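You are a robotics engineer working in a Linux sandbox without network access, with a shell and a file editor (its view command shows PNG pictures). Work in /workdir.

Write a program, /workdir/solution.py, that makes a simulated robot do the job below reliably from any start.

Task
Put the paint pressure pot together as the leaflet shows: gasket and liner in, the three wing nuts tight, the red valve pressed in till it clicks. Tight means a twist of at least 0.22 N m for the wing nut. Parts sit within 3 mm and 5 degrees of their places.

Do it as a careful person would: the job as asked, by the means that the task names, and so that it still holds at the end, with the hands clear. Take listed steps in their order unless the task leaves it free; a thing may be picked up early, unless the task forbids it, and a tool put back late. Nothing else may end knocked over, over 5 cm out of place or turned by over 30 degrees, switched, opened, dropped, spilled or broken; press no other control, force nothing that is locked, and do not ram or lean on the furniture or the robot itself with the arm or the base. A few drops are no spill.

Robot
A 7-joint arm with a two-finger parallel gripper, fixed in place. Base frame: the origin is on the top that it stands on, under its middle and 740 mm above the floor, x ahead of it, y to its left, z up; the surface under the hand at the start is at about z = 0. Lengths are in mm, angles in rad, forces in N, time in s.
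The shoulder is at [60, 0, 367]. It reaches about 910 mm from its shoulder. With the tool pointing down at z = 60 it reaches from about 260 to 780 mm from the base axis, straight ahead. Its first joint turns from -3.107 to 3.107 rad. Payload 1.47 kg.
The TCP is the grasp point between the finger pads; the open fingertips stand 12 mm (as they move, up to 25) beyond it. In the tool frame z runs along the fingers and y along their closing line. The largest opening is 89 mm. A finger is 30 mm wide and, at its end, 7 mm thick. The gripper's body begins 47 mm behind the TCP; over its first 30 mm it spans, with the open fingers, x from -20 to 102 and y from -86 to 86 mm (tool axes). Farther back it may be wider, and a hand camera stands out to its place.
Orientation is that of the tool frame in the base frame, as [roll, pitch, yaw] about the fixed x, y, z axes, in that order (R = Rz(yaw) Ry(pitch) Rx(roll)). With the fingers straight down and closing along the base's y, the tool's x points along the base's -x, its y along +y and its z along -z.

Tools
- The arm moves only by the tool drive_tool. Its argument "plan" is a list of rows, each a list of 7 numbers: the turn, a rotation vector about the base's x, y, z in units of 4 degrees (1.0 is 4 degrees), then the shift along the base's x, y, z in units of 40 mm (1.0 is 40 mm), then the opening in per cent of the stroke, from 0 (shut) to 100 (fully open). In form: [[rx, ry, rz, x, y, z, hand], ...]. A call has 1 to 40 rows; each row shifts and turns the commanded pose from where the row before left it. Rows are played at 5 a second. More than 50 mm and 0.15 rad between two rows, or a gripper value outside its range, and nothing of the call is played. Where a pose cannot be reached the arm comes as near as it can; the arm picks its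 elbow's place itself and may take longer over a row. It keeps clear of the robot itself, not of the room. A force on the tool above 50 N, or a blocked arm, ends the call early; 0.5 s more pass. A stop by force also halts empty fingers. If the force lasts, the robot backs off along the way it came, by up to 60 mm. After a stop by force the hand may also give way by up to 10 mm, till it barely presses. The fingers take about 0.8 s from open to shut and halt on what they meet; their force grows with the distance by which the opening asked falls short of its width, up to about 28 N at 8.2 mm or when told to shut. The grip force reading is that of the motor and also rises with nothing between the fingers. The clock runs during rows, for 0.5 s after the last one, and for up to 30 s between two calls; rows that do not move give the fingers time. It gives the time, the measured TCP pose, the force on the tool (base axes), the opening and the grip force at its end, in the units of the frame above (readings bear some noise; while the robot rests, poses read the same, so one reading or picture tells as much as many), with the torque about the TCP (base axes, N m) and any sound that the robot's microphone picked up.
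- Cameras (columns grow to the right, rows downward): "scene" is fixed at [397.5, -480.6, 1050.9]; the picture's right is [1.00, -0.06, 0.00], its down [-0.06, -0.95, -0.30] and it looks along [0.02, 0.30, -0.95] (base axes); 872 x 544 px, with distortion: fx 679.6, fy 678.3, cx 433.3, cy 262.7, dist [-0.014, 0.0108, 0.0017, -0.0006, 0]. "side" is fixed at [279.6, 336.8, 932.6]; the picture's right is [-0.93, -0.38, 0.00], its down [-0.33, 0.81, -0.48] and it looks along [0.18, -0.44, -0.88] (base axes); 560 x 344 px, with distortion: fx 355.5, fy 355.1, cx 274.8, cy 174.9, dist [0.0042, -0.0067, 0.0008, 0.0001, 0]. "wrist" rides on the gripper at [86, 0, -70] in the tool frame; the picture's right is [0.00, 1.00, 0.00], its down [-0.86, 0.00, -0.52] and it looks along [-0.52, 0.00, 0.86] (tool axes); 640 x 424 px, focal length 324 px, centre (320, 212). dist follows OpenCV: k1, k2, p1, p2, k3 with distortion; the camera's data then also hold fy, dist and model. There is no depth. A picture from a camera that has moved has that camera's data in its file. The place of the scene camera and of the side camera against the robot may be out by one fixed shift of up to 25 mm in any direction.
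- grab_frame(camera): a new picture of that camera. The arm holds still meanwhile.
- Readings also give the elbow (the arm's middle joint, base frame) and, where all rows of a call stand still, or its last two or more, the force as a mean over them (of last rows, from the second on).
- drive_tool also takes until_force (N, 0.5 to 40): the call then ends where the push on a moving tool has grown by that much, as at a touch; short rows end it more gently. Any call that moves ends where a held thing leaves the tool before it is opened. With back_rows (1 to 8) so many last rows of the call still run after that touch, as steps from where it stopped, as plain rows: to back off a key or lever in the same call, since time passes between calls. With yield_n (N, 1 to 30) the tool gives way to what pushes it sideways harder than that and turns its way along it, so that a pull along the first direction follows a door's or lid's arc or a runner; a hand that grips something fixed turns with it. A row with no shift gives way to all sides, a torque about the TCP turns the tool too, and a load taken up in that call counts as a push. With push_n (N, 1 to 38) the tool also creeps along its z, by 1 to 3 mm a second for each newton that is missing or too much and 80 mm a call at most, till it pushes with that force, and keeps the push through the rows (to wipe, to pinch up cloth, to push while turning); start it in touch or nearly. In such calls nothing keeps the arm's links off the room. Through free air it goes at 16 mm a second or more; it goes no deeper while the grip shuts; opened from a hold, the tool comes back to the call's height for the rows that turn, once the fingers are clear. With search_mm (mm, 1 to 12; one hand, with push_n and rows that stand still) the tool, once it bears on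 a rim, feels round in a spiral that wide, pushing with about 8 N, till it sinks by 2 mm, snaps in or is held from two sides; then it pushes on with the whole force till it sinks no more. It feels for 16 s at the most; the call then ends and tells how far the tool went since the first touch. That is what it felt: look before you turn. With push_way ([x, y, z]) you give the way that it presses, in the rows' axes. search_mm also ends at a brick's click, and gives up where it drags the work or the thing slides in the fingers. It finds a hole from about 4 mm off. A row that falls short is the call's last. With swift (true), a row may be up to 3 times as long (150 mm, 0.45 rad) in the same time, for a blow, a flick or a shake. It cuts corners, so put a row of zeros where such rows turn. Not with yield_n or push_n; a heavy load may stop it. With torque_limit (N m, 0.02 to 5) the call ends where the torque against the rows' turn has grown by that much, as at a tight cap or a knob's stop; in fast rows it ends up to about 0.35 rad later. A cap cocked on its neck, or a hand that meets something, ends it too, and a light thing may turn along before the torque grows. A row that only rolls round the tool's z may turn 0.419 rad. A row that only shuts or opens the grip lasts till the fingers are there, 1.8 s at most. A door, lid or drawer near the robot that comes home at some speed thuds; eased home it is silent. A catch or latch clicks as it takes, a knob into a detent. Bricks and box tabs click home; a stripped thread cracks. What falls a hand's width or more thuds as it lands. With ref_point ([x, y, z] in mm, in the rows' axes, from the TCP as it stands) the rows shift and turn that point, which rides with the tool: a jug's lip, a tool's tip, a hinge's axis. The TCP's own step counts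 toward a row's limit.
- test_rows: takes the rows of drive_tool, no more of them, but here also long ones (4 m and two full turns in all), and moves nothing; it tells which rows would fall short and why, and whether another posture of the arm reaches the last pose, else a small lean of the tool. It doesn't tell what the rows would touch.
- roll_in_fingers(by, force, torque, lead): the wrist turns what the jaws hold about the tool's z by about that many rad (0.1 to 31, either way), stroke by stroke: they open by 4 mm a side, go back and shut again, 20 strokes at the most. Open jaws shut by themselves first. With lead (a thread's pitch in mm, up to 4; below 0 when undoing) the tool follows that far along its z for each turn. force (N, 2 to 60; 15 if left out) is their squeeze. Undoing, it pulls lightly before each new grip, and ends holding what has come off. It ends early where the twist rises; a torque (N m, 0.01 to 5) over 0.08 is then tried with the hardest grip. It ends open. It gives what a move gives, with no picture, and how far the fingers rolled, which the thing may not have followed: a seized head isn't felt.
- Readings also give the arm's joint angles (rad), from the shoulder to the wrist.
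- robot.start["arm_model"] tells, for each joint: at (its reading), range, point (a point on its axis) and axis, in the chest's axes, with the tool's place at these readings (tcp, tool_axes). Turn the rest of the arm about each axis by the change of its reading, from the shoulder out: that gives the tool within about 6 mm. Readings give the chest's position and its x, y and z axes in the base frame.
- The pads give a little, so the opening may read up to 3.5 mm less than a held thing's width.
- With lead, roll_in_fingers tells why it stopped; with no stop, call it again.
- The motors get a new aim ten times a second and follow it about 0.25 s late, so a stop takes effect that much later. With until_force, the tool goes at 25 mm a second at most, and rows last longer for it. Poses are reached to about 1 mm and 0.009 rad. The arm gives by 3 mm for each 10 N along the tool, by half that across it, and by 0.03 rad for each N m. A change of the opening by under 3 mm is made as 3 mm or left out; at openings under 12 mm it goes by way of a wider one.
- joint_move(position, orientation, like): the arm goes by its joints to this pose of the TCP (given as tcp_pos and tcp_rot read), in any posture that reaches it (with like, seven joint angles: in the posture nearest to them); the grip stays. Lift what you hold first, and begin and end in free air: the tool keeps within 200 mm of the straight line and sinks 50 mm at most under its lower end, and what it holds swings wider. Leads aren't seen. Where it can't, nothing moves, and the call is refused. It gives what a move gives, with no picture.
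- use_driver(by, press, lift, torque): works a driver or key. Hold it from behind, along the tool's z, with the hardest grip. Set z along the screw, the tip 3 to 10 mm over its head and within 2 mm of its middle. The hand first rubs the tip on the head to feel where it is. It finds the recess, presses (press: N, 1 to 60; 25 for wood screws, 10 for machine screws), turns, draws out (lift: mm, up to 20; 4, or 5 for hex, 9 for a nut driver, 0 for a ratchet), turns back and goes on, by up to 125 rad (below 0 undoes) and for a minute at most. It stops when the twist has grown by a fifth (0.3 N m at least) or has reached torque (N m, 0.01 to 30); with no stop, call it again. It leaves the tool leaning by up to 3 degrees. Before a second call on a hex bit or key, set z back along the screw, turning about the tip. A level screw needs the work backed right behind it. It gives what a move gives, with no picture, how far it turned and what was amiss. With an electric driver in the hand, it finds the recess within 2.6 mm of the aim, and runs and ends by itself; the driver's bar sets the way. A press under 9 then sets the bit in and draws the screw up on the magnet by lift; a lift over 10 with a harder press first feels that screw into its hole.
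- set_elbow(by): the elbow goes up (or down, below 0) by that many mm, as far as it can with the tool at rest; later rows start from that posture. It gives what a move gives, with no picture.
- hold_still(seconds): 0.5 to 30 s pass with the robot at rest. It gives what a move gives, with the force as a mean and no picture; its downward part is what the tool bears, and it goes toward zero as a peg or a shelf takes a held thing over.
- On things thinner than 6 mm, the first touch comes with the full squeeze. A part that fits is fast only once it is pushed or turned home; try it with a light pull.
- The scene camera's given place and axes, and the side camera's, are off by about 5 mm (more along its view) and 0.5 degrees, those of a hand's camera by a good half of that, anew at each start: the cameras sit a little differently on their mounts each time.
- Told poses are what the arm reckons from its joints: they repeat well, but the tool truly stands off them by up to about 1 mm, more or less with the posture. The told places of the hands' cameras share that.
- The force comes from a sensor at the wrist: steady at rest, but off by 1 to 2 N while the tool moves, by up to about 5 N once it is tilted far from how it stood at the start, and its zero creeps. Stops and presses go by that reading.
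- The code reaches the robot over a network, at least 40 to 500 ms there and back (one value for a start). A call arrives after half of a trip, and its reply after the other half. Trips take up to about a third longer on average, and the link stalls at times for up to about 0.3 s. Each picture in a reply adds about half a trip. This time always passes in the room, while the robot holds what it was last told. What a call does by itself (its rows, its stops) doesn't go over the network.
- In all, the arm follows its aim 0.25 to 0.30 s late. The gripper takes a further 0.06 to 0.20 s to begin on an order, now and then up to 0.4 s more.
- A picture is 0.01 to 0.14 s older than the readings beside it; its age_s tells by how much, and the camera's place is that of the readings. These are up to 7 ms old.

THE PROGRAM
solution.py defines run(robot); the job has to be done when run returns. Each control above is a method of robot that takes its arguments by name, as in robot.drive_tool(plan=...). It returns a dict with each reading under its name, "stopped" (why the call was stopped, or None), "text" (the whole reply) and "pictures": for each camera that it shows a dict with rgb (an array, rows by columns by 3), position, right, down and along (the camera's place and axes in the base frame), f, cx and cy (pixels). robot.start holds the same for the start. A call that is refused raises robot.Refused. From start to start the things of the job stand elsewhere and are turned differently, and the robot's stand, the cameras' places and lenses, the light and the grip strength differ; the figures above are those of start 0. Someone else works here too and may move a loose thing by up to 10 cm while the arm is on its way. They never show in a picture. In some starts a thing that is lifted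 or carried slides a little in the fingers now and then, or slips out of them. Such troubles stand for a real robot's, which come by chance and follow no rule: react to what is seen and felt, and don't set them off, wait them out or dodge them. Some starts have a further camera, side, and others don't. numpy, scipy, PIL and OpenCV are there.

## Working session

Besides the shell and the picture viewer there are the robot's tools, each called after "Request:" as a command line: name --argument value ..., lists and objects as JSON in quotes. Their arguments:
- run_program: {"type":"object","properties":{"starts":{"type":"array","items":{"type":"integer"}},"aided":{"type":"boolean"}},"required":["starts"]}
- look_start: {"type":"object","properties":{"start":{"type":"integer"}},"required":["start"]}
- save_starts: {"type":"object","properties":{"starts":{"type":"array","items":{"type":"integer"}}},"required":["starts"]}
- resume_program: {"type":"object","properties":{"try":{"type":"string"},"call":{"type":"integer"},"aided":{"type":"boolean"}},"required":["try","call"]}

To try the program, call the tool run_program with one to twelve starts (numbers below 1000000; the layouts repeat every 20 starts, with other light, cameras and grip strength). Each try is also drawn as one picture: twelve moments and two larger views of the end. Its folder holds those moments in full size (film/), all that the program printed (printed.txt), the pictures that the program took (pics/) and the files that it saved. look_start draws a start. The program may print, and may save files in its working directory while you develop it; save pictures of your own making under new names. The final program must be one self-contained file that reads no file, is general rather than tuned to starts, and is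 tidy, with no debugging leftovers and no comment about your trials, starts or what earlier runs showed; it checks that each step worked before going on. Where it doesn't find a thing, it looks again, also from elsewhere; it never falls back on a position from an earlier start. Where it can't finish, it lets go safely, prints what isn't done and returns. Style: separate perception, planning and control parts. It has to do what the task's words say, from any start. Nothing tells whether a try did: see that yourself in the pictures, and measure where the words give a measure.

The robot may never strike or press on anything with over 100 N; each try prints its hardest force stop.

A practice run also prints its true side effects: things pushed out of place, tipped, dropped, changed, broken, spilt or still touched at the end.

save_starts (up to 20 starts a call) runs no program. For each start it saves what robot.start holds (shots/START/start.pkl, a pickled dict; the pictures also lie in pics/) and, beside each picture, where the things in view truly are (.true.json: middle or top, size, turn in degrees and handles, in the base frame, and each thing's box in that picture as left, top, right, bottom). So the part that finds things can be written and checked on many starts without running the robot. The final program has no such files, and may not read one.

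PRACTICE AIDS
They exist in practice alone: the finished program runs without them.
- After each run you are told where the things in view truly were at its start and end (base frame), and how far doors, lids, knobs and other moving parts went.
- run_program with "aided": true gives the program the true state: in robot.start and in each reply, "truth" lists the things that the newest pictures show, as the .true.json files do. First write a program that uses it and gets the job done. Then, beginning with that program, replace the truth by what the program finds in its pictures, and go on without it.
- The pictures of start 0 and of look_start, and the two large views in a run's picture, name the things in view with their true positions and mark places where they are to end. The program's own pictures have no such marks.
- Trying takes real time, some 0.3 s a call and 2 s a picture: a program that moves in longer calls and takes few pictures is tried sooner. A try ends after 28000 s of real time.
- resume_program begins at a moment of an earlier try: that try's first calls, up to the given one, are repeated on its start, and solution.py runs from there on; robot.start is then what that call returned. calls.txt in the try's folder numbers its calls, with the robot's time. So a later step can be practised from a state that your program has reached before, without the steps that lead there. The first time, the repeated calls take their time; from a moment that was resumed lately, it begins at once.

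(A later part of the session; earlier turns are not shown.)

```bash
cd /workdir; wc src/*.py dev/shim.py; cat src/00_head.py src/10_shapes.py src/15_hand.py
```

```text
  122   428  3436 src/00_head.py
  263  1746 14086 src/10_shapes.py
   32   212  1502 src/15_hand.py
  374  2558 21619 src/20_see.py
  115   741  6302 src/25_bench.py
  333  2525 19882 src/30_plan.py
   81   323  3322 src/40_control.py
  373  1548 16169 src/50_job.py
   58   562  4243 dev/shim.py
 1751 10643 90561 total
"""Assembles the paint pressure pot: gasket, liner, lid, three wing nuts, relief valve.

The file has five parts: geometry and part models, perception, planning, control, and the job.
Lengths are in mm, angles in rad, forces in N; a pose is a 4 x 4 matrix in the base frame.
"""
import contextlib
import functools
import itertools
from dataclasses import dataclass

import cv2
import numpy as np
from scipy import ndimage
from scipy.spatial import ConvexHull, cKDTree
from scipy.spatial.transform import Rotation

# ======================================================================================
# Geometry
# ======================================================================================

DEG = np.pi / 180
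EX, EY, EZ = np.eye(3)


def unit(v):
    v = np.asarray(v, float)
    return v / np.maximum(np.linalg.norm(v, axis=-1, keepdims=True), 1e-9)


def norm(v):
    return np.linalg.norm(v, axis=-1)


def wrap(angle, period=2 * np.pi):
    return (angle + period / 2) % period - period / 2


def heading(angle):
    return np.array([np.cos(angle), np.sin(angle), 0.0])


def rot(vector):
    return cv2.Rodrigues(np.asarray(vector, float))[0]


def rotvec(matrix):
    return Rotation.from_matrix(matrix).as_rotvec()


def angle_between(a, b):
    return np.arccos(np.clip(np.sum(unit(a) * unit(b), axis=-1), -1, 1))


def swing(a, b):
    """The smallest rotation that turns direction a into direction b."""
    axis = np.cross(a, b)
    if norm(axis) < 1e-6:
        axis = np.cross(a, EX if abs(a[0]) < 0.9 else EY)
    return rot(unit(axis) * angle_between(a, b))


def pose(position=(0, 0, 0), rotation=(EX, EY, EZ)):
    matrix = np.zeros(np.broadcast_shapes(np.shape(position)[:-1], np.shape(rotation)[:-2]) + (4, 4))
    matrix[..., :3, 3], matrix[..., :3, :3], matrix[..., 3, 3] = position, rotation, 1
    return matrix


def spin(angle):
    return pose(rotation=rot(EZ * angle))


def inverse(frame):
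    return pose(-frame[:3, :3].T @ frame[:3, 3], frame[:3, :3].T)


def apply(frame, points):
    """Points given in a frame (or in each of several frames), as they lie in its parent."""
    origin = frame[:3, 3] if frame.ndim == 2 else frame[:, None, :3, 3]
    return np.asarray(points) @ frame[..., :3, :3].swapaxes(-1, -2) + origin


def shifted(frame, shift):
    return pose(frame[..., :3, 3] + shift, frame[..., :3, :3])


def turned(frame, rotation, pivot):
    """The frame after a rotation about a point, both given in the frame's parent."""
    return pose(pivot - rotation @ pivot, rotation) @ frame


def between(a, b, share):
    turn = rotvec(b[:3, :3] @ a[:3, :3].T)
    return pose(a[:3, 3] + share * (b[:3, 3] - a[:3, 3]), rot(share * turn) @ a[:3, :3])


def gap(a, b):
    """Distance and angle between two poses."""
    return norm(a[:3, 3] - b[:3, 3]), norm(rotvec(a[:3, :3] @ b[:3, :3].T))


def tilt(frame):
    return angle_between(frame[..., :3, 2], EZ)


def grid(*axes):
    return np.stack(np.meshgrid(*axes, indexing="ij"), -1).reshape(-1, len(axes))


def fractions(length, step):
    count = max(1, int(round(length / step)))
    return (np.arange(count) + 0.5) / count


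def spread(index, count):
    """So many entries, taken evenly from a list of indices."""
    return index[np.arange(count) * len(index) // count] if len(index) else np.zeros(count, int)


def thinned(points, cell):
    return points[np.unique(np.rint(points / cell), axis=0, return_index=True)[1]]


# ======================================================================================
# Models of the things on the bench
# ======================================================================================

MAT, WOOD, BLUE, RED, BRASS, GREY, BLACK, PRINT = range(8)
EDGE_SAMPLES, FACE_SAMPLES, RIM_SAMPLES = 80, 25, 25


def polygon_distance(corners, points):
    """Signed distance of plane points from a polygon, below 0 inside."""
    x, y = points[:, 0], points[:, 1]
    nearest, inside = np.full(len(x), np.inf, np.float32), np.zeros(len(x), bool)
    for (ax, ay), (bx, by) in zip(corners.tolist(), np.roll(corners, -1, 0).tolist()):
        dx, dy = bx - ax, by - ay
        t = np.clip(((x - ax) * dx + (y - ay) * dy) / (dx * dx + dy * dy), 0, 1)
        nearest = np.minimum(nearest, (x - ax - t * dx) ** 2 + (y - ay - t * dy) ** 2)
        if dy:
            inside ^= ((ay > y) != (by > y)) & (x < ax + (y - ay) * dx / dy)
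    return np.sqrt(nearest) * np.where(inside, -1, 1)


class Solid:
    """A plane outline (anticlockwise) swept into a body of one colour.

    edges() yields rows of point, tangent, the two faces' normals and whether they form a crease;
    faces() yields rows of point and normal.
    """

    def __init__(self, outline, colour, frame=None):
        self.outline, self.colour = np.array(outline, float), colour
        self.frame = np.eye(4) if frame is None else frame
        self.sides = np.roll(self.outline, -1, 0) - self.outline
        self.normals = unit(self.sides[:, ::-1] * [1, -1])
        self.creases = angle_between(self.normals, np.roll(self.normals, 1, 0)) > 50 * DEG


class Lathe(Solid):
    """An outline of (radius, height) turned about z."""

    def distance(self, points):
        past_axis = self.outline - np.outer(self.outline[:, 0] == 0, (20, 0))
        return polygon_distance(past_axis, np.c_[np.hypot(points[:, 0], points[:, 1]), points[:, 2]])

    @staticmethod
    def _at(pair, angle):
        return pair[0] * np.cos(angle), pair[0] * np.sin(angle), pair[1]

    def edges(self, step):
        at, half = self._at, np.pi / 48
        for i, (corner, side, normal) in enumerate(zip(self.outline, self.sides, self.normals)):
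            if corner[0] > 0:
                for a in 2 * np.pi * fractions(max(2 * np.pi * corner[0], 14 * step), step):
                    yield (*at(corner, a), -np.sin(a), np.cos(a), 0, *at(self.normals[i - 1], a), *at(normal, a),
                           self.creases[i])
            if side[1] and corner[0] + side[0] / 2 > 0:
                for t, a in itertools.product(fractions(norm(side), step), np.arange(48) * 2 * half):
                    yield (*at(corner + t * side, a), *at((-normal[1], normal[0]), a), *at(normal, a - half),
                           *at(normal, a + half), False)

    def faces(self, step):
        for corner, side, normal in zip(self.outline, self.sides, self.normals):
            for point in corner + np.outer(fractions(norm(side), step), side):
                if point[0] > 0:
                    for a in 2 * np.pi * fractions(2 * np.pi * point[0], step):
                        yield *self._at(point, a), *self._at(normal, a)


class Prism(Solid):
    """An outline of (x, z) drawn out evenly to both sides along y."""

    def __init__(self, outline, width, colour, frame=None):
        super().__init__(outline, colour, frame)
        self.half = width / 2

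    def distance(self, points):
        a, b = polygon_distance(self.outline, points[:, [0, 2]]), np.abs(points[:, 1]) - self.half
        return np.hypot(np.maximum(a, 0), np.maximum(b, 0)) + np.minimum(np.maximum(a, b), 0)

    def _across(self, step):
        return self.half * (2 * fractions(2 * self.half, step) - 1)

    def edges(self, step):
        for i, (corner, side, (nx, nz)) in enumerate(zip(self.outline, self.sides, self.normals)):
            mx, mz = self.normals[i - 1]
            for y in self._across(step):
                yield corner[0], y, corner[1], 0, 1, 0, mx, 0, mz, nx, 0, nz, self.creases[i]
            for (x, z), sign in itertools.product(corner + np.outer(fractions(norm(side), step), side), (-1, 1)):
                yield x, sign * self.half, z, -nz, 0, nx, nx, 0, nz, 0, sign, 0, True

    def faces(self, step):
        for corner, side, (nx, nz) in zip(self.outline, self.sides, self.normals):
            for t, y in itertools.product(fractions(norm(side), step), self._across(step)):
                yield corner[0] + t * side[0], y, corner[1] + t * side[1], nx, 0, nz
        low, size = self.outline.min(0), np.ptp(self.outline, axis=0)
        flat = low + size * grid(fractions(size[0], step), fractions(size[1], step))
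        for (x, z), sign in itertools.product(flat[polygon_distance(self.outline, flat) < 0], (-1, 1)):
            yield x, sign * self.half, z, 0, sign, 0


def tube(inner, outer, bottom, top, colour, frame=None):
    return Lathe([(inner, bottom), (outer, bottom), (outer, top), (inner, top)], colour, frame)


def block(x0, x1, width, bottom, top, colour, frame=None):
    return Prism([(x0, bottom), (x1, bottom), (x1, top), (x0, top)], width, colour, frame)


class Model:
    """A rigid thing: samples of its edges and faces, and a grid of distances from it.

    Its own z is its axis, and it looks the same after a turn by `period` about it (0: any turn).
    `tilts` are the angles of that axis from the vertical at which it may come to rest.
    """

    def __init__(self, name, solids, period, step, tilts=(), shiny=False):
        self.name, self.solids, self.step, self.shiny = name, solids, step, shiny
        self.period, self.tilts, self.colour = period * DEG, np.array(tilts) * DEG, solids[0].colour
        edges = np.vstack([self._placed(solid, solid.edges(step), 3) for solid in solids])
        faces = [self._placed(solid, solid.faces(1.5 * step), 1) for solid in solids]
        self.points, self.tangents, self.left, self.right = (edges[:, i:i + 3] for i in (0, 3, 6, 9))
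        self.crease = edges[:, 12] > 0
        self.skin, self.skin_normals = np.hsplit(np.vstack(faces), 2)
        self.skin_colours = np.concatenate([np.full(len(f), solid.colour) for f, solid in zip(faces, solids)])
        self.hull = thinned(np.vstack([self.points[self.crease], self.skin]), 2 * step)
        coloured = self.skin[self.skin_colours == self.colour]
        self.patch_middle, self.patch = coloured.mean(0), np.sqrt(coloured.var(0).sum())
        self.low, self.high = self.points.min(0), self.points.max(0)
        self.middle = EZ * (self.low[2] + self.high[2]) / 2
        self.radius = norm(self.points - self.middle).max()
        self.cell = 0.4 * step
        self.origin = self.low - 10 * self.cell
        axes = [np.arange(a, b + 10 * self.cell, self.cell) for a, b in zip(self.origin, self.high)]
        self.field = self._exact_distance(grid(*axes), solids).reshape([len(a) for a in axes])
        self._templates = {}

    @staticmethod
    def _exact_distance(points, solids):
        each = (solid.distance(apply(inverse(solid.frame), points).astype(np.float32)) for solid in solids)
        return functools.reduce(np.minimum, each, np.full(len(points), np.inf)).astype(np.float32)

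    def _placed(self, solid, rows, directions):
        """A solid's samples in the model's frame, less those buried in the other solids."""
        rows = np.array(list(rows), float)
        rows[:, :3] = apply(solid.frame, rows[:, :3])
        for i in range(3, 3 + 3 * directions, 3):
            rows[:, i:i + 3] = rows[:, i:i + 3] @ solid.frame[:3, :3].T
        return rows[self._exact_distance(rows[:, :3], [s for s in self.solids if s is not solid]) > -0.05]

    def distance(self, points):
        cells = (points - self.origin) / self.cell
        within = np.clip(cells, 0, np.array(self.field.shape) - 1)
        near = ndimage.map_coordinates(self.field, within.T, order=1)
        beyond = norm(cells - within) * self.cell
        return np.where(beyond > 0, np.sqrt(near ** 2 + beyond ** 2 + 18 * self.cell * beyond), near)

    def _hides(self, points, eye):
        """Whether the model stands between each of the points and the eye (all in its frame)."""
        starts = ((points - self.origin) / self.cell + 0.5).astype(np.float32).T
        rays, hidden = unit(eye - points).astype(np.float32).T, np.zeros(len(points), bool)
        gone, live = np.full(len(points), 2, np.float32), np.arange(len(points))
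        while len(live):
            cells = (starts[:, live] + gone[live] * rays[:, live]).astype(np.intp)
            room = self.field.ravel()[np.ravel_multi_index(cells, self.field.shape, mode="clip")] / self.cell
            hidden[live] = room < -0.2
            gone[live] += np.maximum(room, 1)
            live = live[(room >= -0.2) & (gone[live] < 2 * self.radius / self.cell)]
        return hidden

    def visible_edges(self, eye):
        sight = eye - self.points
        left, right = np.sum(sight * self.left, 1) > 0, np.sum(sight * self.right, 1) > 0
        index = np.flatnonzero((left != right) | (left & self.crease))
        lifted = self.points[index] + 0.7 * self.cell * unit(self.left[index] + self.right[index])
        return index[~self._hides(lifted, eye)]

    def visible_skin(self, eye):
        index = np.flatnonzero(np.sum(unit(eye - self.skin) * self.skin_normals, 1) > 0.4)
        return index[~self._hides(self.skin[index] + 0.7 * self.cell * self.skin_normals[index], eye)]

    def template(self, direction):
        """Rows of point, tangent and colour as seen from about that direction: edges, faces, and a rim around."""
        if direction not in self._templates:
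            eye = self.middle + unit(direction) * (250 + 2 * self.radius)
            edges, skin = spread(self.visible_edges(eye), EDGE_SAMPLES), spread(self.visible_skin(eye), FACE_SAMPLES)
            rays = unit(self.points[edges] - eye)
            aside = 0.2 * self.radius * unit(np.cross(rays, self.tangents[edges]))
            rim = np.vstack([self.points[edges] + aside, self.points[edges] - aside])
            behind = eye + unit(rim - eye) * (norm(eye - self.middle) + self.radius)
            rim = rim[spread(np.flatnonzero(~self._hides(behind, eye)), RIM_SAMPLES)]
            self._templates[direction] = np.vstack([
                np.c_[self.points[edges], self.tangents[edges], np.zeros(len(edges))],
                np.c_[self.skin[skin], self.skin_normals[skin], self.skin_colours[skin]],
                np.c_[rim, unit(rim), np.full(len(rim), self.colour)]]).astype(np.float32)
        return self._templates[direction]

    def rotations(self, tilts, step):
        """Rotations, about `step` apart, that give the axis these tilts."""
        spins = self.period * fractions(self.period, step)
        return np.array([rot(heading(2 * np.pi * share) * angle) @ rot(EZ * turn) for angle in tilts
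                         for share in fractions(2 * np.pi * np.sin(angle), step) for turn in spins])

    def resting(self, rotation):
        """The pose with this rotation that has the middle over the origin and the lowest point level with it."""
        x, y, _ = -rotation @ self.middle
        return pose((x, y, -(self.hull @ rotation[2]).min()), rotation)


@dataclass(eq=False)
class Thing:
    """A model at a pose, with the share (0 to 1) to which the pictures bore that out."""
    model: Model
    pose: np.ndarray
    support: float = 0.0

    @property
    def middle(self):
        return apply(self.pose, self.model.middle)

    @property
    def hull(self):
        return apply(self.pose, self.model.hull)

    def distance(self, points):
        return self.model.distance(apply(inverse(self.pose), points))


STUD_CIRCLE, STUD_TOP, LUG_HEIGHT, PITCH = 58.0, 135.5, 21.9, 1.25
SPOKES = [spin(angle * DEG) for angle in (90, 210, 330)]
STUDS = [spoke @ pose((STUD_CIRCLE, 0, 0)) for spoke in SPOKES]
WING = [(8.98, 0.3), (18.2, 11.7), (18.3, 19.6), (14.7, 21.8), (10.2, 20.7), (7.65, 12.6)]
LID_STAND = pose((0, 38, 77.6))

POT = Model("pot", [
    Lathe([(0, 0), (70, 0), (70, 12.5), (36, 12.5), (36, 84), (49, 84), (49, 91.7), (31, 91.7), (31, 17), (0, 17)],
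          BLUE),
    Lathe([(31, 91.7), (33.3, 91.7), (31.1, 95.8)], GREY),
    *(block(45, 66.7, 17.5, 85, 90.5, BLUE, spoke) for spoke in SPOKES),
    *(tube(0, 3.8, 90.5, STUD_TOP, GREY, stud) for stud in STUDS)], 120, 3.5)
GASKET = Model("gasket", [tube(33.9, 48, 0, 4.4, BLACK)], 0, 3, (10, 20, 30, 45))
LINER = Model("liner", [Lathe([(0, 0), (29.05, 0), (29.05, 90.5), (26.3, 90.5), (26.3, 3), (0, 3)], GREY)],
              0, 3, (12, 25, 80, 90, 100, 168, 180))
LID = Model("lid", [
    Lathe([(0, 18.8), (31.7, 18.8), (31.7, 0), (48, 0), (48, 5.9), (35, 5.9), (35, 18.9), (13, 23.5), (13, 38),
           (0, 38)], GREY),
    tube(5.5, 12.9, 38, 49.9, BRASS),
    tube(0, 3.45, -65, 18.8, GREY),
    *(block(33, 50, 11.7, 6, 16.6, GREY, spoke) for spoke in SPOKES),
    *(tube(4.4, 10.5, 0, LUG_HEIGHT, GREY, stud) for stud in STUDS)], 120, 3.5, range(15, 181, 15), shiny=True)
NUT = Model("wing nut", [tube(4, 9, 0, 12.8, GREY), Prism(WING, 3.5, GREY), Prism(WING, 3.5, GREY, spin(np.pi))],
            180, 1.5, (15, 30, 60, 90, 110), shiny=True)
VALVE = Model("valve", [
    Lathe([(0, 23), (9.8, 23), (9.8, 37.5), (7.5, 39.8), (0, 39.8)], RED),
    Lathe([(0, 0), (3.46, 0), (3.46, 10.4), (8.9, 10.4), (8.9, 23), (0, 23)], BRASS)], 0, 1.5, (15, 45, 70, 90, 110))
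LID_BOARD = Model("lid board", [
    block(-99.5, 99.5, 219, 0, 8, WOOD), block(-15, 15, 30, 8, 21, WOOD, pose((83, -5, 0))),
    tube(30.6, 42, -69.6, 0, GREY, LID_STAND)], 360, 5)
GASKET_BOARD = Model("gasket board", [
    block(-84.5, 84.5, 199, 0, 8, WOOD),
    *(block(x - 3.8, x + 3.8, 99.5, 8, 17, WOOD, pose((0, -45.7, 0))) for x in (-22, 22))], 360, 5)
LEAFLET = Model("leaflet", [Prism([(-97.2, 4.5), (70, 0), (54.8, 264.5)], 421, PRINT, spin(np.pi / 2))], 360, 12)
ROBOT_FOOT = Model("robot's foot", [
    block(-140, 130, 340, 55, 100, BLACK, pose((0, 40, 0))), tube(0, 130, 0, 55, GREY),
    tube(0, 63, 100, 300, GREY, pose((60, 0, 0)))], 360, 10)


# ---- the robot's hand, in the tool frame ----

STROKE, FINGER_WIDTH = 89.0, 31.0
CAMERA = pose((86, 0, -70), np.array([[0, 1, 0], [-0.8558, 0, -0.5173], [-0.5173, 0, 0.8558]]).T)


def fingertip(opening):
    """How far the fingertips stand beyond the TCP; the fingers ride on swinging links."""
    return np.sqrt(55 ** 2 - (opening / 2 - 9) ** 2) - 29.8


def finger_boxes(opening):
    """Both fingers as boxes, each given by its ranges in x, y and z."""
    tip, pad, half = fingertip(opening), opening / 2, FINGER_WIDTH / 2
    return [((-half, half), sorted((side * pad, side * (pad + thickness))), (tip - rear, tip - front))
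            for side in (-1, 1) for thickness, front, rear in ((7.5, 0, 17), (11.5, 17, 39), (20, 39, 50), (42, 50, 75))]


@functools.lru_cache(maxsize=None)
def hand_balls(opening):
    """Balls (rows of x, y, z and radius) that stand for the fingers, the gripper's body and the camera."""
    def filled(box, step, radius):
        return grid(*(np.linspace(low, high, int(np.ceil((high - low) / step)) + 1) for low, high in box), [radius])

    fingers = [filled(box, step, radius) for box, (step, radius)
               in zip(finger_boxes(opening), itertools.cycle(((4.5, 1.5), (8, 2), (16, 3), (21, 5))))]
    return np.vstack([*fingers,
                      filled(((-10, 10), (-30, 30), (-70, -70)), 30, 24),
                      filled(((0, 0), (-22, 22), (-160, -105)), 60, 46),
                      filled(((50, 90), (-14, 14), (-84, -84)), 40, 32)])
```

```bash
cd /workdir; cat src/20_see.py
```

```text
# ======================================================================================
# Perception
# ======================================================================================

DIRECTIONS = 8
FAINT, POSSIBLE, LIKELY, SURE, CERTAIN = 0.3, 0.42, 0.52, 0.62, 0.72
MAT_TINT = np.float32([-0.21, -0.12])
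FREE = (30, 30, 30, 0.5, 0.5, 0.5)
LEVEL = (30, 30, 0.05, 1e-4, 1e-4, 0.5)
UPRIGHT = (30, 30, 30, 1e-4, 1e-4, 0.5)
IN_FINGERS = (3, 0.3, 2, 0.02, 0.1, 0.1)
BENCH = ((20, 960), (-800, 700))
LOW_LIFTS, HIGH_LIFTS = (0, 9, 18), (92, 101, 110, 119, 128)
STRAY, MAT_CELL = 140, 10


class Camera:
    """What is learnt about the hand camera: the error of its told place, and the mat's colour in it."""

    def __init__(self):
        self.error, self.mat = np.eye(4), None

    def learn_mat(self, views):
        tints = np.vstack([view.tint[::4, ::4].reshape(-1, 2) for view in views])
        self.mat = np.median(tints[(tints[:, 0] < -0.08) & (tints[:, 1] < 0.05)], 0)


class View:
    """One picture of the hand camera."""

    def __init__(self, picture, camera, tool, opening):
        axes = Rotation.from_matrix(np.c_[picture["right"], picture["down"], picture["along"]]).as_matrix()
        self.told, self.camera, self.tool, self.opening = pose(picture["position"], axes), camera, tool, opening
        self.focal, self.centre = picture["f"], np.array([picture["cx"], picture["cy"]]) - 0.5
        self.image = cv2.GaussianBlur(picture["rgb"].astype(np.float32), (0, 0), 0.7)
        self.size = np.array(self.image.shape[1::-1])

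    @property
    def frame(self):
        return self.told @ self.camera.error

    @property
    def eye(self):
        return self.frame[:3, 3]

    @property
    def tint(self):
        """Red and blue against green, as logarithms."""
        logs = np.log(self.image + 8)
        return logs[..., ::2] - logs[..., 1:2]

    def project(self, points):
        local = apply(inverse(self.frame), points)
        depth = np.maximum(local[..., 2], 10)
        return local[..., :2] * (self.focal / depth)[..., None] + self.centre, depth

    def shows(self, point, radius=0):
        pixel, depth = self.project(point)
        return depth > radius + 10 and np.all(np.abs(pixel - self.centre) < self.size / 2 + radius * self.focal / depth)

    def colours(self):
        """For each colour, the pixels that may be of it."""
        red, blue = np.moveaxis(self.tint - self.camera.mat + MAT_TINT, -1, 0)
        light = self.image[..., 1]
        neutral = (np.abs(red + 0.025) < 0.1) & (np.abs(blue + 0.02) < 0.1)
        kinds = {MAT: np.hypot(red - MAT_TINT[0], blue - MAT_TINT[1]) < 0.07,
                 WOOD: (np.abs(red - 0.24) < 0.14) & (np.abs(blue + 0.4) < 0.26),
                 BLUE: (red < -0.05) & (blue > 0.04),
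                 RED: (red > 0.3) & (red + blue > 0.2),
                 BRASS: (red < 0.7) & (blue < -0.35 - np.maximum(red, 0)),
                 GREY: neutral | (light > 240),
                 BLACK: neutral & (light < 0.9 * np.median(light[::4, ::4]))}
        inked = (cv2.morphologyEx(light, cv2.MORPH_BLACKHAT, np.ones((7, 7))) > 0.15 * light + 5).astype(np.float32)
        kinds[PRINT] = (kinds[GREY] | kinds[BLUE]) & (cv2.blur(inked, (41, 41)) > 0.02)
        return np.dstack([kinds[colour] for colour in sorted(kinds)])

    def misfit(self):
        """Per pixel, the distance (quarter pixels) from an edge of each direction, then 0 or 255 for each colour."""
        dx, dy = (cv2.Sobel(self.image, -1, *order, scale=1 / 8) for order in ((1, 0), (0, 1)))
        xx, yy, xy = (cv2.GaussianBlur((a * b).sum(-1), (3, 3), 0.6) for a, b in ((dx, dx), (dy, dy), (dx, dy)))
        strength, across = np.sqrt(np.hypot(xx - yy, 2 * xy)), np.arctan2(2 * xy, xx - yy) / 2
        floor = 1.2 + 2.5 * np.median(strength[::3, ::3])
        ridge = cv2.Canny(*((32 * strength * part(across)).astype(np.int16) for part in (np.cos, np.sin)),
                          32 * floor, 48 * floor, L2gradient=True) > 0
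        strength, across = strength[ridge], across[ridge]
        planes, cross = [], cv2.getStructuringElement(cv2.MORPH_CROSS, (3, 3))
        for i in range(DIRECTIONS):
            off = np.abs(wrap(across - i * np.pi / DIRECTIONS, np.pi))
            plane = np.full(ridge.shape, 255, np.uint8)
            plane[ridge] = np.where(off < 22 * DEG, np.clip(6 - 2 * strength / floor, 0, 4), 255)
            for _ in range(24):
                plane = cv2.min(plane, cv2.min(cv2.add(cv2.erode(plane, cross), 4), cv2.add(cv2.erode(plane, None), 6)))
            planes.append(plane)
        return np.dstack(planes + [np.where(self.colours, 0, 255).astype(np.uint8)])

    def cover(self, things):
        """Per pixel, the depth behind which these things or the fingers hide whatever is there."""
        depths = np.full(self.size[::-1], 1e6, np.float32)
        for thing in things:
            skin = apply(thing.pose, thing.model.skin)
            pixels, depth = self.project(skin[(skin[:, 2] > 10) | (thing.model.skin_colours != WOOD)])
            inside = np.all((pixels >= 0) & (pixels <= self.size - 1), 1) & (depth > 40)
            if inside.any():
                dots, (x, y) = np.full_like(depths, 1e6), np.rint(pixels[inside]).astype(int).T
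                np.minimum.at(dots, (y, x), depth[inside] + 2 * thing.model.step)
                width = int(0.75 * thing.model.step * self.focal / np.percentile(depth[inside], 10) + 1)
                depths = np.minimum(depths, cv2.erode(dots, np.ones((2 * width + 1,) * 2, np.uint8)))
        for box in finger_boxes(self.opening):
            corners = grid(*box)
            for part in (corners, corners[4:]):
                pixels, depth = self.project(apply(self.tool, part))
                mask = cv2.fillConvexPoly(np.zeros(depths.shape, np.uint8), cv2.convexHull(pixels.astype(np.int32)), 1)
                np.minimum(depths, depth.max(), out=depths, where=cv2.dilate(mask, None, iterations=3) > 0)
        return depths

    def depths_of_level(self, height):
        """Per pixel, the depth at which its ray comes down to that height."""
        x, y = ((np.arange(size) - centre) / self.focal for size, centre in zip(self.size, self.centre))
        right, down, along, above = self.frame[2]
        return (height - above) / np.minimum(right * x + down * y[:, None] + along, -0.01)

    def unhidden(self, cover, pixels, depth):
        x, y = np.moveaxis(np.clip(np.rint(pixels), 0, self.size - 1).astype(int), -1, 0)
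        return np.all((pixels > 3) & (pixels < self.size - 4), -1) & (depth < cover[y, x])

    def normals(self, points, tangents):
        along = unit(self.project(points + 0.1 * tangents)[0] - self.project(points)[0])
        return along[..., ::-1] * [1, -1]

    def nearest_edges(self, pixels, normals, reach):
        """How far along each normal the likeliest edge lies, and a weight for it."""
        steps, profile = np.arange(-reach - 1, reach + 1.01, 0.5), 0
        line = (pixels[:, None] + steps[:, None] * normals[:, None]).astype(np.float32)
        for aside in (-0.7, 0.7):
            beside = line + (aside * normals[:, None, ::-1] * [1, -1]).astype(np.float32)
            profile = profile + cv2.remap(self.image, beside, None, cv2.INTER_CUBIC, borderMode=cv2.BORDER_REPLICATE)
        slope, steps = norm(profile[:, 2:] - profile[:, :-2]) / 2, steps[2:-2]
        before, here, after = slope[:, :-2], slope[:, 1:-1], slope[:, 2:]
        merit = ((here >= before) & (here > after) & (here > 4)) * np.sqrt(here) * np.exp(-1.5 * (steps / reach) ** 2)
        best = np.arange(len(pixels)), merit.argmax(1)
        before, here, after = before[best], here[best], after[best]
        offsets = steps[best[1]] + 0.25 * (before - after) / np.minimum(before - 2 * here + after, -1e-6)
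        return offsets * (merit[best] > 0), np.minimum(1, here / 15) * (merit[best] > 0)


def around(point, span):
    """A square region, as ranges of x and y."""
    return [(centre - span, centre + span) for centre in point[:2]]


def direction_planes(normals):
    return np.rint(np.arctan2(normals[..., 1], normals[..., 0]) * DIRECTIONS / np.pi).astype(int) % DIRECTIONS


class Finder:
    """Fits models to a set of views in which some other things are already known."""

    def __init__(self, views, known):
        self.views, self.known = [(view, view.cover(known)) for view in views], known

    def _showing(self, model, middle):
        return [(view, cover) for view, cover in self.views if view.shows(middle, model.radius / 3)]

    @staticmethod
    def _edges(model, frame, view, cover):
        index = model.visible_edges(apply(inverse(frame), view.eye))
        return index[view.unhidden(cover, *view.project(apply(frame, model.points[index])))]

    @staticmethod
    def _true_coloured(model, frame, view, normals):
        """Which faces show their own colour, rather than mirror the bench."""
        sight, normals = unit(apply(frame, model.middle) - view.eye), normals @ frame[:3, :3].T
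        facing = normals @ sight
        return (facing < 0) & (sight[2] - 2 * facing * normals[:, 2] > -0.2) | (not model.shiny)

    def support(self, model, frame):
        """The share of the model's edges and colours that the views bear out at this pose."""
        found, sought = np.zeros(2), np.array([10.0, 2.0])
        for view, cover in self._showing(model, apply(frame, model.middle)):
            index = self._edges(model, frame, view, cover)
            points = apply(frame, model.points[index])
            x, y = np.rint(view.project(points)[0]).astype(int).T
            planes = direction_planes(view.normals(points, model.tangents[index] @ frame[:3, :3].T))
            edges = np.clip(1.5 - view.misfit[y, x, planes] / 8, 0, 1)
            left, right = (self._true_coloured(model, frame, view, side[index]) for side in (model.left, model.right))
            weights = np.where(left | right, 1, 0.3)
            index = model.visible_skin(apply(inverse(frame), view.eye))
            index = index[self._true_coloured(model, frame, view, model.skin_normals[index])]
            pixels, depth = view.project(apply(frame, model.skin[index]))
            seen = view.unhidden(cover, pixels, depth)
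            x, y = np.rint(pixels[seen]).astype(int).T
            colours = view.colours[y, x, model.skin_colours[index[seen]]]
            found += edges @ weights, colours.sum()
            sought += weights.sum(), len(colours)
        edges, colours = found / sought
        return edges * min(1.0, 0.4 + colours)

    def refine(self, model, start, reach, slack=FREE, axes=(EX, EY, EZ), calibrate=False):
        """Draws the model's edges onto the pictures' from up to `reach` mm off.

        `slack` is how far the pose may shift along the axes and turn about them. With `calibrate`, the camera's
        error is fitted too.
        """
        frame, views = start, self._showing(model, apply(start, model.middle))
        spreads, axes = np.r_[slack, np.repeat([4, 0.008], 3) * (1 if calibrate else 1e-5)], np.kron(np.eye(4), axes)
        stiffness = axes.T @ np.diag(4 / spreads ** 2) @ axes
        for turn, share in enumerate((1, 1, 0.7, 0.5, 0.3, 0.15, 0, 0)):
            if turn % 3 == 0:
                samples = [self._edges(model, frame, view, cover) for view, cover in views]
            rows = [self._equations(model, frame, view, index, share * reach)
                    for (view, _), index in zip(views, samples) if len(index)]
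            if not rows:
                return Thing(model, start)
            rows, camera, middle = np.vstack(rows), views[0][0].camera, apply(frame, model.middle)
            jacobian, (offsets, weights, scales), change = rows[:, :12], rows[:, 12:].T, np.zeros(12)
            strayed = np.r_[middle - apply(start, model.middle), rotvec(frame[:3, :3] @ start[:3, :3].T),
                            calibrate * camera.error[:3, 3], calibrate * rotvec(camera.error[:3, :3])]
            for _ in range(4):
                weighted = jacobian.T * weights / (1 + ((offsets - jacobian @ change) / scales) ** 2)
                change = np.linalg.solve(weighted @ jacobian + stiffness, weighted @ offsets - stiffness @ strayed)
            frame = shifted(turned(frame, rot(change[3:6]), middle), change[:3])
            if calibrate:
                camera.error = camera.error @ pose(change[6:9], rot(change[9:]))
        return Thing(model, frame, self.support(model, frame))

    @staticmethod
    def _equations(model, frame, view, index, reach):
        """Per edge sample: its motion across the edge with the pose and with the camera, offset, weight, scale."""
        points = apply(frame, model.points[index])
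        pixels, depth = view.project(points)
        normals = view.normals(points, model.tangents[index] @ frame[:3, :3].T)
        reach = np.clip(np.rint(reach * view.focal / depth.mean()), 2, 16)
        offsets, weights = view.nearest_edges(pixels, normals, reach)
        local = apply(inverse(view.frame), points)
        pull = np.c_[normals, -np.sum(normals * local[:, :2], 1) / depth] * (view.focal / depth)[:, None]
        shift = pull @ view.frame[:3, :3].T
        return np.c_[shift, np.cross(points - apply(frame, model.middle), shift), -pull, -np.cross(local, pull),
                     offsets, weights, np.full(len(index), reach / 4)]

    def _colour_peaks(self, model, region, height, count):
        """The places in a region (x and y ranges) where the views agree on a patch of the model's colour."""
        axes = [np.arange(low, high, model.patch / 4) for low, high in region]
        places = grid(*axes, [height])
        total, weight = np.zeros(len(places)), np.full(len(places), 0.5)
        for view, cover in self.views:
            pixels, depth = view.project(places)
            seen = np.flatnonzero(np.all((pixels > 0) & (pixels < view.size), 1))
            free, shares = cover > view.depths_of_level(height), []
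            sums = cv2.integral(np.dstack([view.colours[..., model.colour] & free, free]).astype(np.uint8))
            for scale in (1.1, 2.4):
                half = (scale * model.patch * view.focal / depth[seen])[:, None]
                (x0, y0), (x1, y1) = (np.clip(pixels[seen] + 1 + d, 0, view.size).astype(int).T for d in (-half, half))
                shares.append((sums[y1, x1] - sums[y0, x1] - sums[y1, x0] + sums[y0, x0]) / (2 * half) ** 2)
            (inner, open_inner), (outer, open_outer) = shares[0].T, shares[1].T
            excess = inner / (open_inner + 0.05) - 1.5 * outer / (open_outer + 0.05)
            total[seen] += open_inner * np.sqrt(np.maximum(excess, 0))
            weight[seen] += open_inner
        merit = (total / weight).reshape(len(axes[0]), -1)
        peaks = np.flatnonzero((merit == ndimage.maximum_filter(merit, 9)) & (merit > 0.08))
        return places[peaks[np.argsort(-merit.ravel()[peaks])][:count]] * [1, 1, 0]

    def evidence(self, model, frames, shifts, tolerance):
        """How strongly the views speak for each of the poses (columns) under each of the shifts (rows)."""
        total, middles = np.zeros((len(shifts), len(frames))), frames[:, :3] @ np.r_[model.middle, 1]
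        middle, axes = middles.mean(0), frames[:, :3, :3].transpose(0, 2, 1)
        for view, cover in self._showing(model, middle):
            directions = np.rint(4 * unit(np.einsum("nij,nj->ni", axes, view.eye - middles))).astype(int)
            samples = np.array([model.template(tuple(d)) for d in directions.tolist()])
            points = samples[..., :3] @ axes + frames[:, None, :3, 3]
            planes = direction_planes(view.normals(points, samples[..., 3:6] @ axes))
            planes[:, EDGE_SAMPLES:] = DIRECTIONS + samples[:, EDGE_SAMPLES:, 6]
            pixel, depth = view.project(middle)
            pixels = np.clip(np.rint(view.project(points)[0]), -200, view.size + 200).astype(int)
            moves = np.clip(np.rint(view.project(middle + shifts)[0] - pixel), -200, 200).astype(int)
            low, high = pixels.min((0, 1)) + moves.min(0), pixels.max((0, 1)) + moves.max(0) + 1
            (x0, y0), (x1, y1) = np.clip(low, 0, view.size), np.clip(high, 0, view.size)
            if x0 == x1 or y0 == y1:
                continue
            worth = 100 * np.clip(1 - np.arange(256) / 4 / min(1.5 + tolerance * view.focal / depth, 24), 0, 1) - 25
            table = np.zeros((*(high - low)[::-1], view.misfit.shape[2]), np.int8)
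            table[y0 - low[1]:y1 - low[1], x0 - low[0]:x1 - low[0]] = (
                cv2.LUT(view.misfit[y0:y1, x0:x1], worth.astype(np.int8)) * (cover[y0:y1, x0:x1, None] > depth))
            strides = np.array([1, table.shape[1]]) * table.shape[2]
            index = (pixels - low) @ strides + planes
            for row, move in zip(total, moves @ strides):
                found = table.take(index + move)
                row += found[:, :-RIM_SAMPLES].sum(1, dtype=np.int16) - found[:, -RIM_SAMPLES:].sum(1, dtype=np.int16)
        return total

    def _guesses(self, model, frames, span, lifts, count):
        """The best few unlike poses among these, each tried at the lifts and shifted sideways by up to `span`."""
        aside = np.linspace(-span, span, 13)
        frames, shifts = shifted(frames, EZ * np.mean(lifts)), grid(aside, aside, lifts - np.mean(lifts))
        evidence, guesses = self.evidence(model, frames, shifts, span / 4), []
        evidence = np.c_[evidence.max(0), shifts[evidence.argmax(0)]]
        frames[:, :3, 3] += evidence[:, 1:]
        while len(frames) and len(guesses) < count:
            best = evidence[:, 0].argmax()
            guesses.append((evidence[best, 0], frames[best]))
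            unlike = mismatch(model, frames, frames[best]) > 0.35 * model.radius
            frames, evidence = frames[unlike], evidence[unlike]
        return guesses

    def find(self, model, region, lifts=(0,), tilts=(0,), peaks=0, wanted=1):
        """Distinct fits of the model in a region, the best first; its lowest point is at about one of the lifts.

        It is sought at so many patches of its colour, or with no number given, all over the region.
        """
        resting = np.array([model.resting(r) for r in model.rotations(tilts, (10 if len(tilts) == 1 else 17) * DEG)])
        if peaks:
            height = np.median(lifts) + np.median(resting[:, 2] @ np.r_[model.patch_middle, 1])
            regions = [around(peak, 0.5 * model.radius) for peak in self._colour_peaks(model, region, height, peaks)]
        else:
            regions = [region]
        tile, guesses = min(model.radius, 160), []
        for area in regions:
            places = grid(*(low + (high - low) * fractions(high - low, tile) for low, high in area), [0])
            local = [guess for place in places for guess in self._guesses(model, pose(place) @ resting, 0.6 * tile, lifts, 6)]
            local.sort(key=lambda guess: -guess[0])
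            guesses += [(evidence * 0.9 ** rank, frame) for rank, (evidence, frame) in enumerate(local)]
        fits, slack = [], FREE if len(model.tilts) else LEVEL
        for _, guess in sorted(guesses, key=lambda guess: -guess[0])[:8 * wanted]:
            middle, sure = apply(guess, model.middle), [fit for fit in fits if fit.support > SURE]
            if len(sure) < wanted and all(norm(middle - fit.middle) > model.radius for fit in sure):
                nearby = pose(middle * [1, 1, 0]) @ resting
                nearby = nearby[turn_between(model, nearby, guess) < 22 * DEG]
                (_, guess), = self._guesses(model, nearby, 0.25 * tile, lifts, 1)
                fit = self.refine(model, guess, tile / 7, slack)
                fits += [] if self._clashes(fit) else [fit]
        return distinct(fits)

    def polish(self, fit):
        """A last, fine fit; it is taken as upright where the views bear that out about as well."""
        fit = self.refine(fit.model, fit.pose, 1)
        if tilt(fit.pose) > 35 * DEG:
            return fit
        upright = self.refine(fit.model, turned(fit.pose, swing(fit.pose[:3, 2], EZ), fit.middle), 2, UPRIGHT)
        return upright if tilt(fit.pose) * fit.model.radius < 1 or upright.support > fit.support - 0.01 else fit

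    def _clashes(self, fit):
        core = apply(fit.pose, fit.model.skin - 0.5 * fit.model.step * fit.model.skin_normals)
        return any(np.mean(thing.distance(core) < 0) > 0.3 for thing in self.known)


def credit(fit):
    """Support, less a little for tilt: of two poses that look alike, the upright one is likelier."""
    return fit.support - 0.03 * tilt(fit.pose)


def best_of(fits):
    return max(fits, key=credit)


def distinct(fits):
    """The fits, best first, less those that overlap a better one."""
    fits = sorted(fits, key=credit, reverse=True)
    return [fit for i, fit in enumerate(fits) if all(norm(fit.middle - f.middle) > fit.model.radius for f in fits[:i])]


def turn_between(model, frames, frame):
    """The angle between each of some poses and another one, given the model's symmetry."""
    r = frame[:3, :3].T @ frames[..., :3, :3]
    twist = np.arctan2(r[..., 1, 0] - r[..., 0, 1], r[..., 0, 0] + r[..., 1, 1])
    return np.hypot(np.arccos(np.clip(r[..., 2, 2], -1, 1)), wrap(twist, model.period) if model.period else 0)


def mismatch(model, frames, frame):
    """About how far the model's outline at each of some poses lies from that at another one."""
    shift = norm((frames - frame) @ np.r_[model.middle, 1])
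    return np.hypot(shift, 0.7 * model.radius * turn_between(model, frames, frame))
```

```bash
cd /workdir; cat src/25_bench.py
```

```text
def aligned(frame, other, period):
    """A frame turned about its own z, by whole periods or (period 0) freely, to come nearest to another."""
    r = frame[:3, :3].T @ other[:3, :3]
    twist = np.arctan2(r[1, 0] - r[0, 1], r[0, 0] + r[1, 1])
    return frame @ spin(twist - wrap(twist, period) if period else twist)


def see_in_hand(view, model, held):
    """The fit, in the tool frame, of a part that the fingers are thought to hold at that pose."""
    finder, axes = Finder([view], []), view.tool[:3, :3].T
    fit = finder.refine(model, view.tool @ held, 1.5, IN_FINGERS, axes)
    if fit.support < CERTAIN:
        pads = EZ * (fingertip(view.opening) - 10)
        starts = view.tool @ [turned(held, rot(EY * angle * DEG), pads) for angle in range(-40, 41, 5)]
        shifts = grid(np.arange(-12, 13), [0], np.arange(-9, 16, 3)) @ axes
        evidence = finder.evidence(model, starts, shifts, 1.5)
        for column in np.argsort(-evidence.max(0))[:3]:
            start = shifted(starts[column], shifts[evidence[:, column].argmax()])
            other = finder.refine(model, start, 2.5, IN_FINGERS, axes)
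            fit = other if other.support > fit.support + 0.04 else fit
    return Thing(model, inverse(view.tool) @ fit.pose, fit.support)


class Bench:
    """What is known of the bench: its bare mat, the fixtures, the pot, the parts on it and the loose ones."""

    def __init__(self):
        self.mat, self.pot = None, None
        self.fixtures, self.fitted, self.loose = [Thing(ROBOT_FOOT, pose(), 1)], [], []

    def things(self, *left_out):
        everything = (*self.fixtures, self.pot, *self.fitted, *self.loose)
        return [thing for thing in everything if thing and thing.support > POSSIBLE and thing not in left_out]

    def forget(self, thing):
        self.loose = [other for other in self.loose if other is not thing]

    def map_mat(self, views):
        """Notes the places where most views that show them show bare mat."""
        places = grid(*(np.arange(low, high, MAT_CELL) for low, high in BENCH), [0])
        votes = np.zeros(len(places))
        for view in views:
            pixels, depth = view.project(places)
            seen = view.unhidden(view.cover([]), pixels, depth)
            x, y = np.rint(pixels[seen]).astype(int).T
            votes[seen] += cv2.blur(view.colours[..., MAT].astype(np.float32), (7, 7))[y, x] - 0.5
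        bare = (votes > 0).reshape(len(np.unique(places[:, 0])), -1)
        self.mat = places[ndimage.binary_opening(bare, np.ones((5, 5))).ravel()]

    def seek(self, model, views, region=BENCH, wanted=1, left_out=()):
        """Fits of a model in a region of the bench, the best first: upright if that will do, else at any tilt."""
        finder = Finder(views, self.things(*left_out))
        if not len(model.tilts):
            return finder.find(model, region, peaks=3)
        fits = []
        for tilts in ([0], [0, *model.tilts]):
            if sum(fit.support > SURE for fit in fits) < wanted:
                fits = distinct(fits + finder.find(model, region, LOW_LIFTS, tilts, 12 if model is NUT else 4, wanted))
        return fits

    def note_loose(self, model, views, wanted=1):
        fits = self.seek(model, views, wanted=wanted)
        self.loose += [fit for fit in fits[:wanted + 1] if fit.support > FAINT]

    def note_on_pot(self, model, views):
        """Looks for a part that has fallen onto the pot or its foot."""
        finder = Finder(views, self.things())
        fits = self.seek(model, views, around(self.pot.middle, STRAY))
        if not any(fit.support > LIKELY for fit in fits):
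            fits += finder.find(model, around(self.pot.middle, 55), HIGH_LIFTS, [0, *model.tilts])
        self.loose += [fit for fit in distinct(fits)[:2] if fit.support > POSSIBLE]

    def calibrate(self, views):
        """Fits the pot and the camera's error together."""
        finder = Finder(views, [])
        for reach in (8, 3):
            self.pot = finder.refine(POT, self.pot.pose, reach, LEVEL, calibrate=True)

    def place_pot(self, views, search=False):
        """Follows the pot, with all that is on it, in new views; False if they do not show it."""
        fit = Finder(views, self.things(self.pot)).refine(POT, self.pot.pose, 3, LEVEL)
        if search and fit.support < SURE:
            fit = best_of([fit, *self.seek(POT, views, around(fit.middle, 2 * STRAY), left_out=(self.pot, *self.fitted))])
        if fit.support > (FAINT if search else LIKELY):
            change = aligned(fit.pose, self.pot.pose, POT.period) @ inverse(self.pot.pose)
            for thing in (self.pot, *self.fitted):
                thing.pose = change @ thing.pose
        return fit.support > LIKELY

    def place(self, thing, views):
        """Fits a part, and the things beside it, to close views; it is sought farther off if it has gone."""
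        for other in self.fixtures[1:] + self.loose:
            if other is not thing and other.distance(thing.middle[None])[0] < thing.model.radius + 40:
                slack = FREE if len(other.model.tilts) else LEVEL
                fit = Finder(views, self.things(other)).refine(other.model, other.pose, 3, slack)
                if fit.support > LIKELY or other in self.loose:
                    other.pose, other.support = fit.pose, fit.support
        model, finder = thing.model, Finder(views, self.things(thing))
        lifts = thing.hull[:, 2].min() + np.array([-6, 0, 6])
        fit = finder.refine(model, thing.pose, 3)
        for tilts in ([0], [0, *model.tilts]):
            if fit.support < CERTAIN:
                fit = best_of([fit, *finder.find(model, around(thing.middle, 1), lifts, tilts)])
        if fit.support < SURE:
            fit = best_of([fit, *self.seek(model, views, around(thing.middle, STRAY), left_out=(thing,))])
        fit = finder.polish(fit)
        thing.pose, thing.support = fit.pose, fit.support
        self.loose = [other for other in self.loose
                      if other is thing or other.support > LIKELY or norm(other.middle - thing.middle) > model.radius]

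    def still_there(self, thing, view):
        fit = Finder([view], self.things(thing)).refine(thing.model, thing.pose, 1.5, LEVEL)
        return fit.support > POSSIBLE and norm(fit.middle - thing.middle) < 2
```

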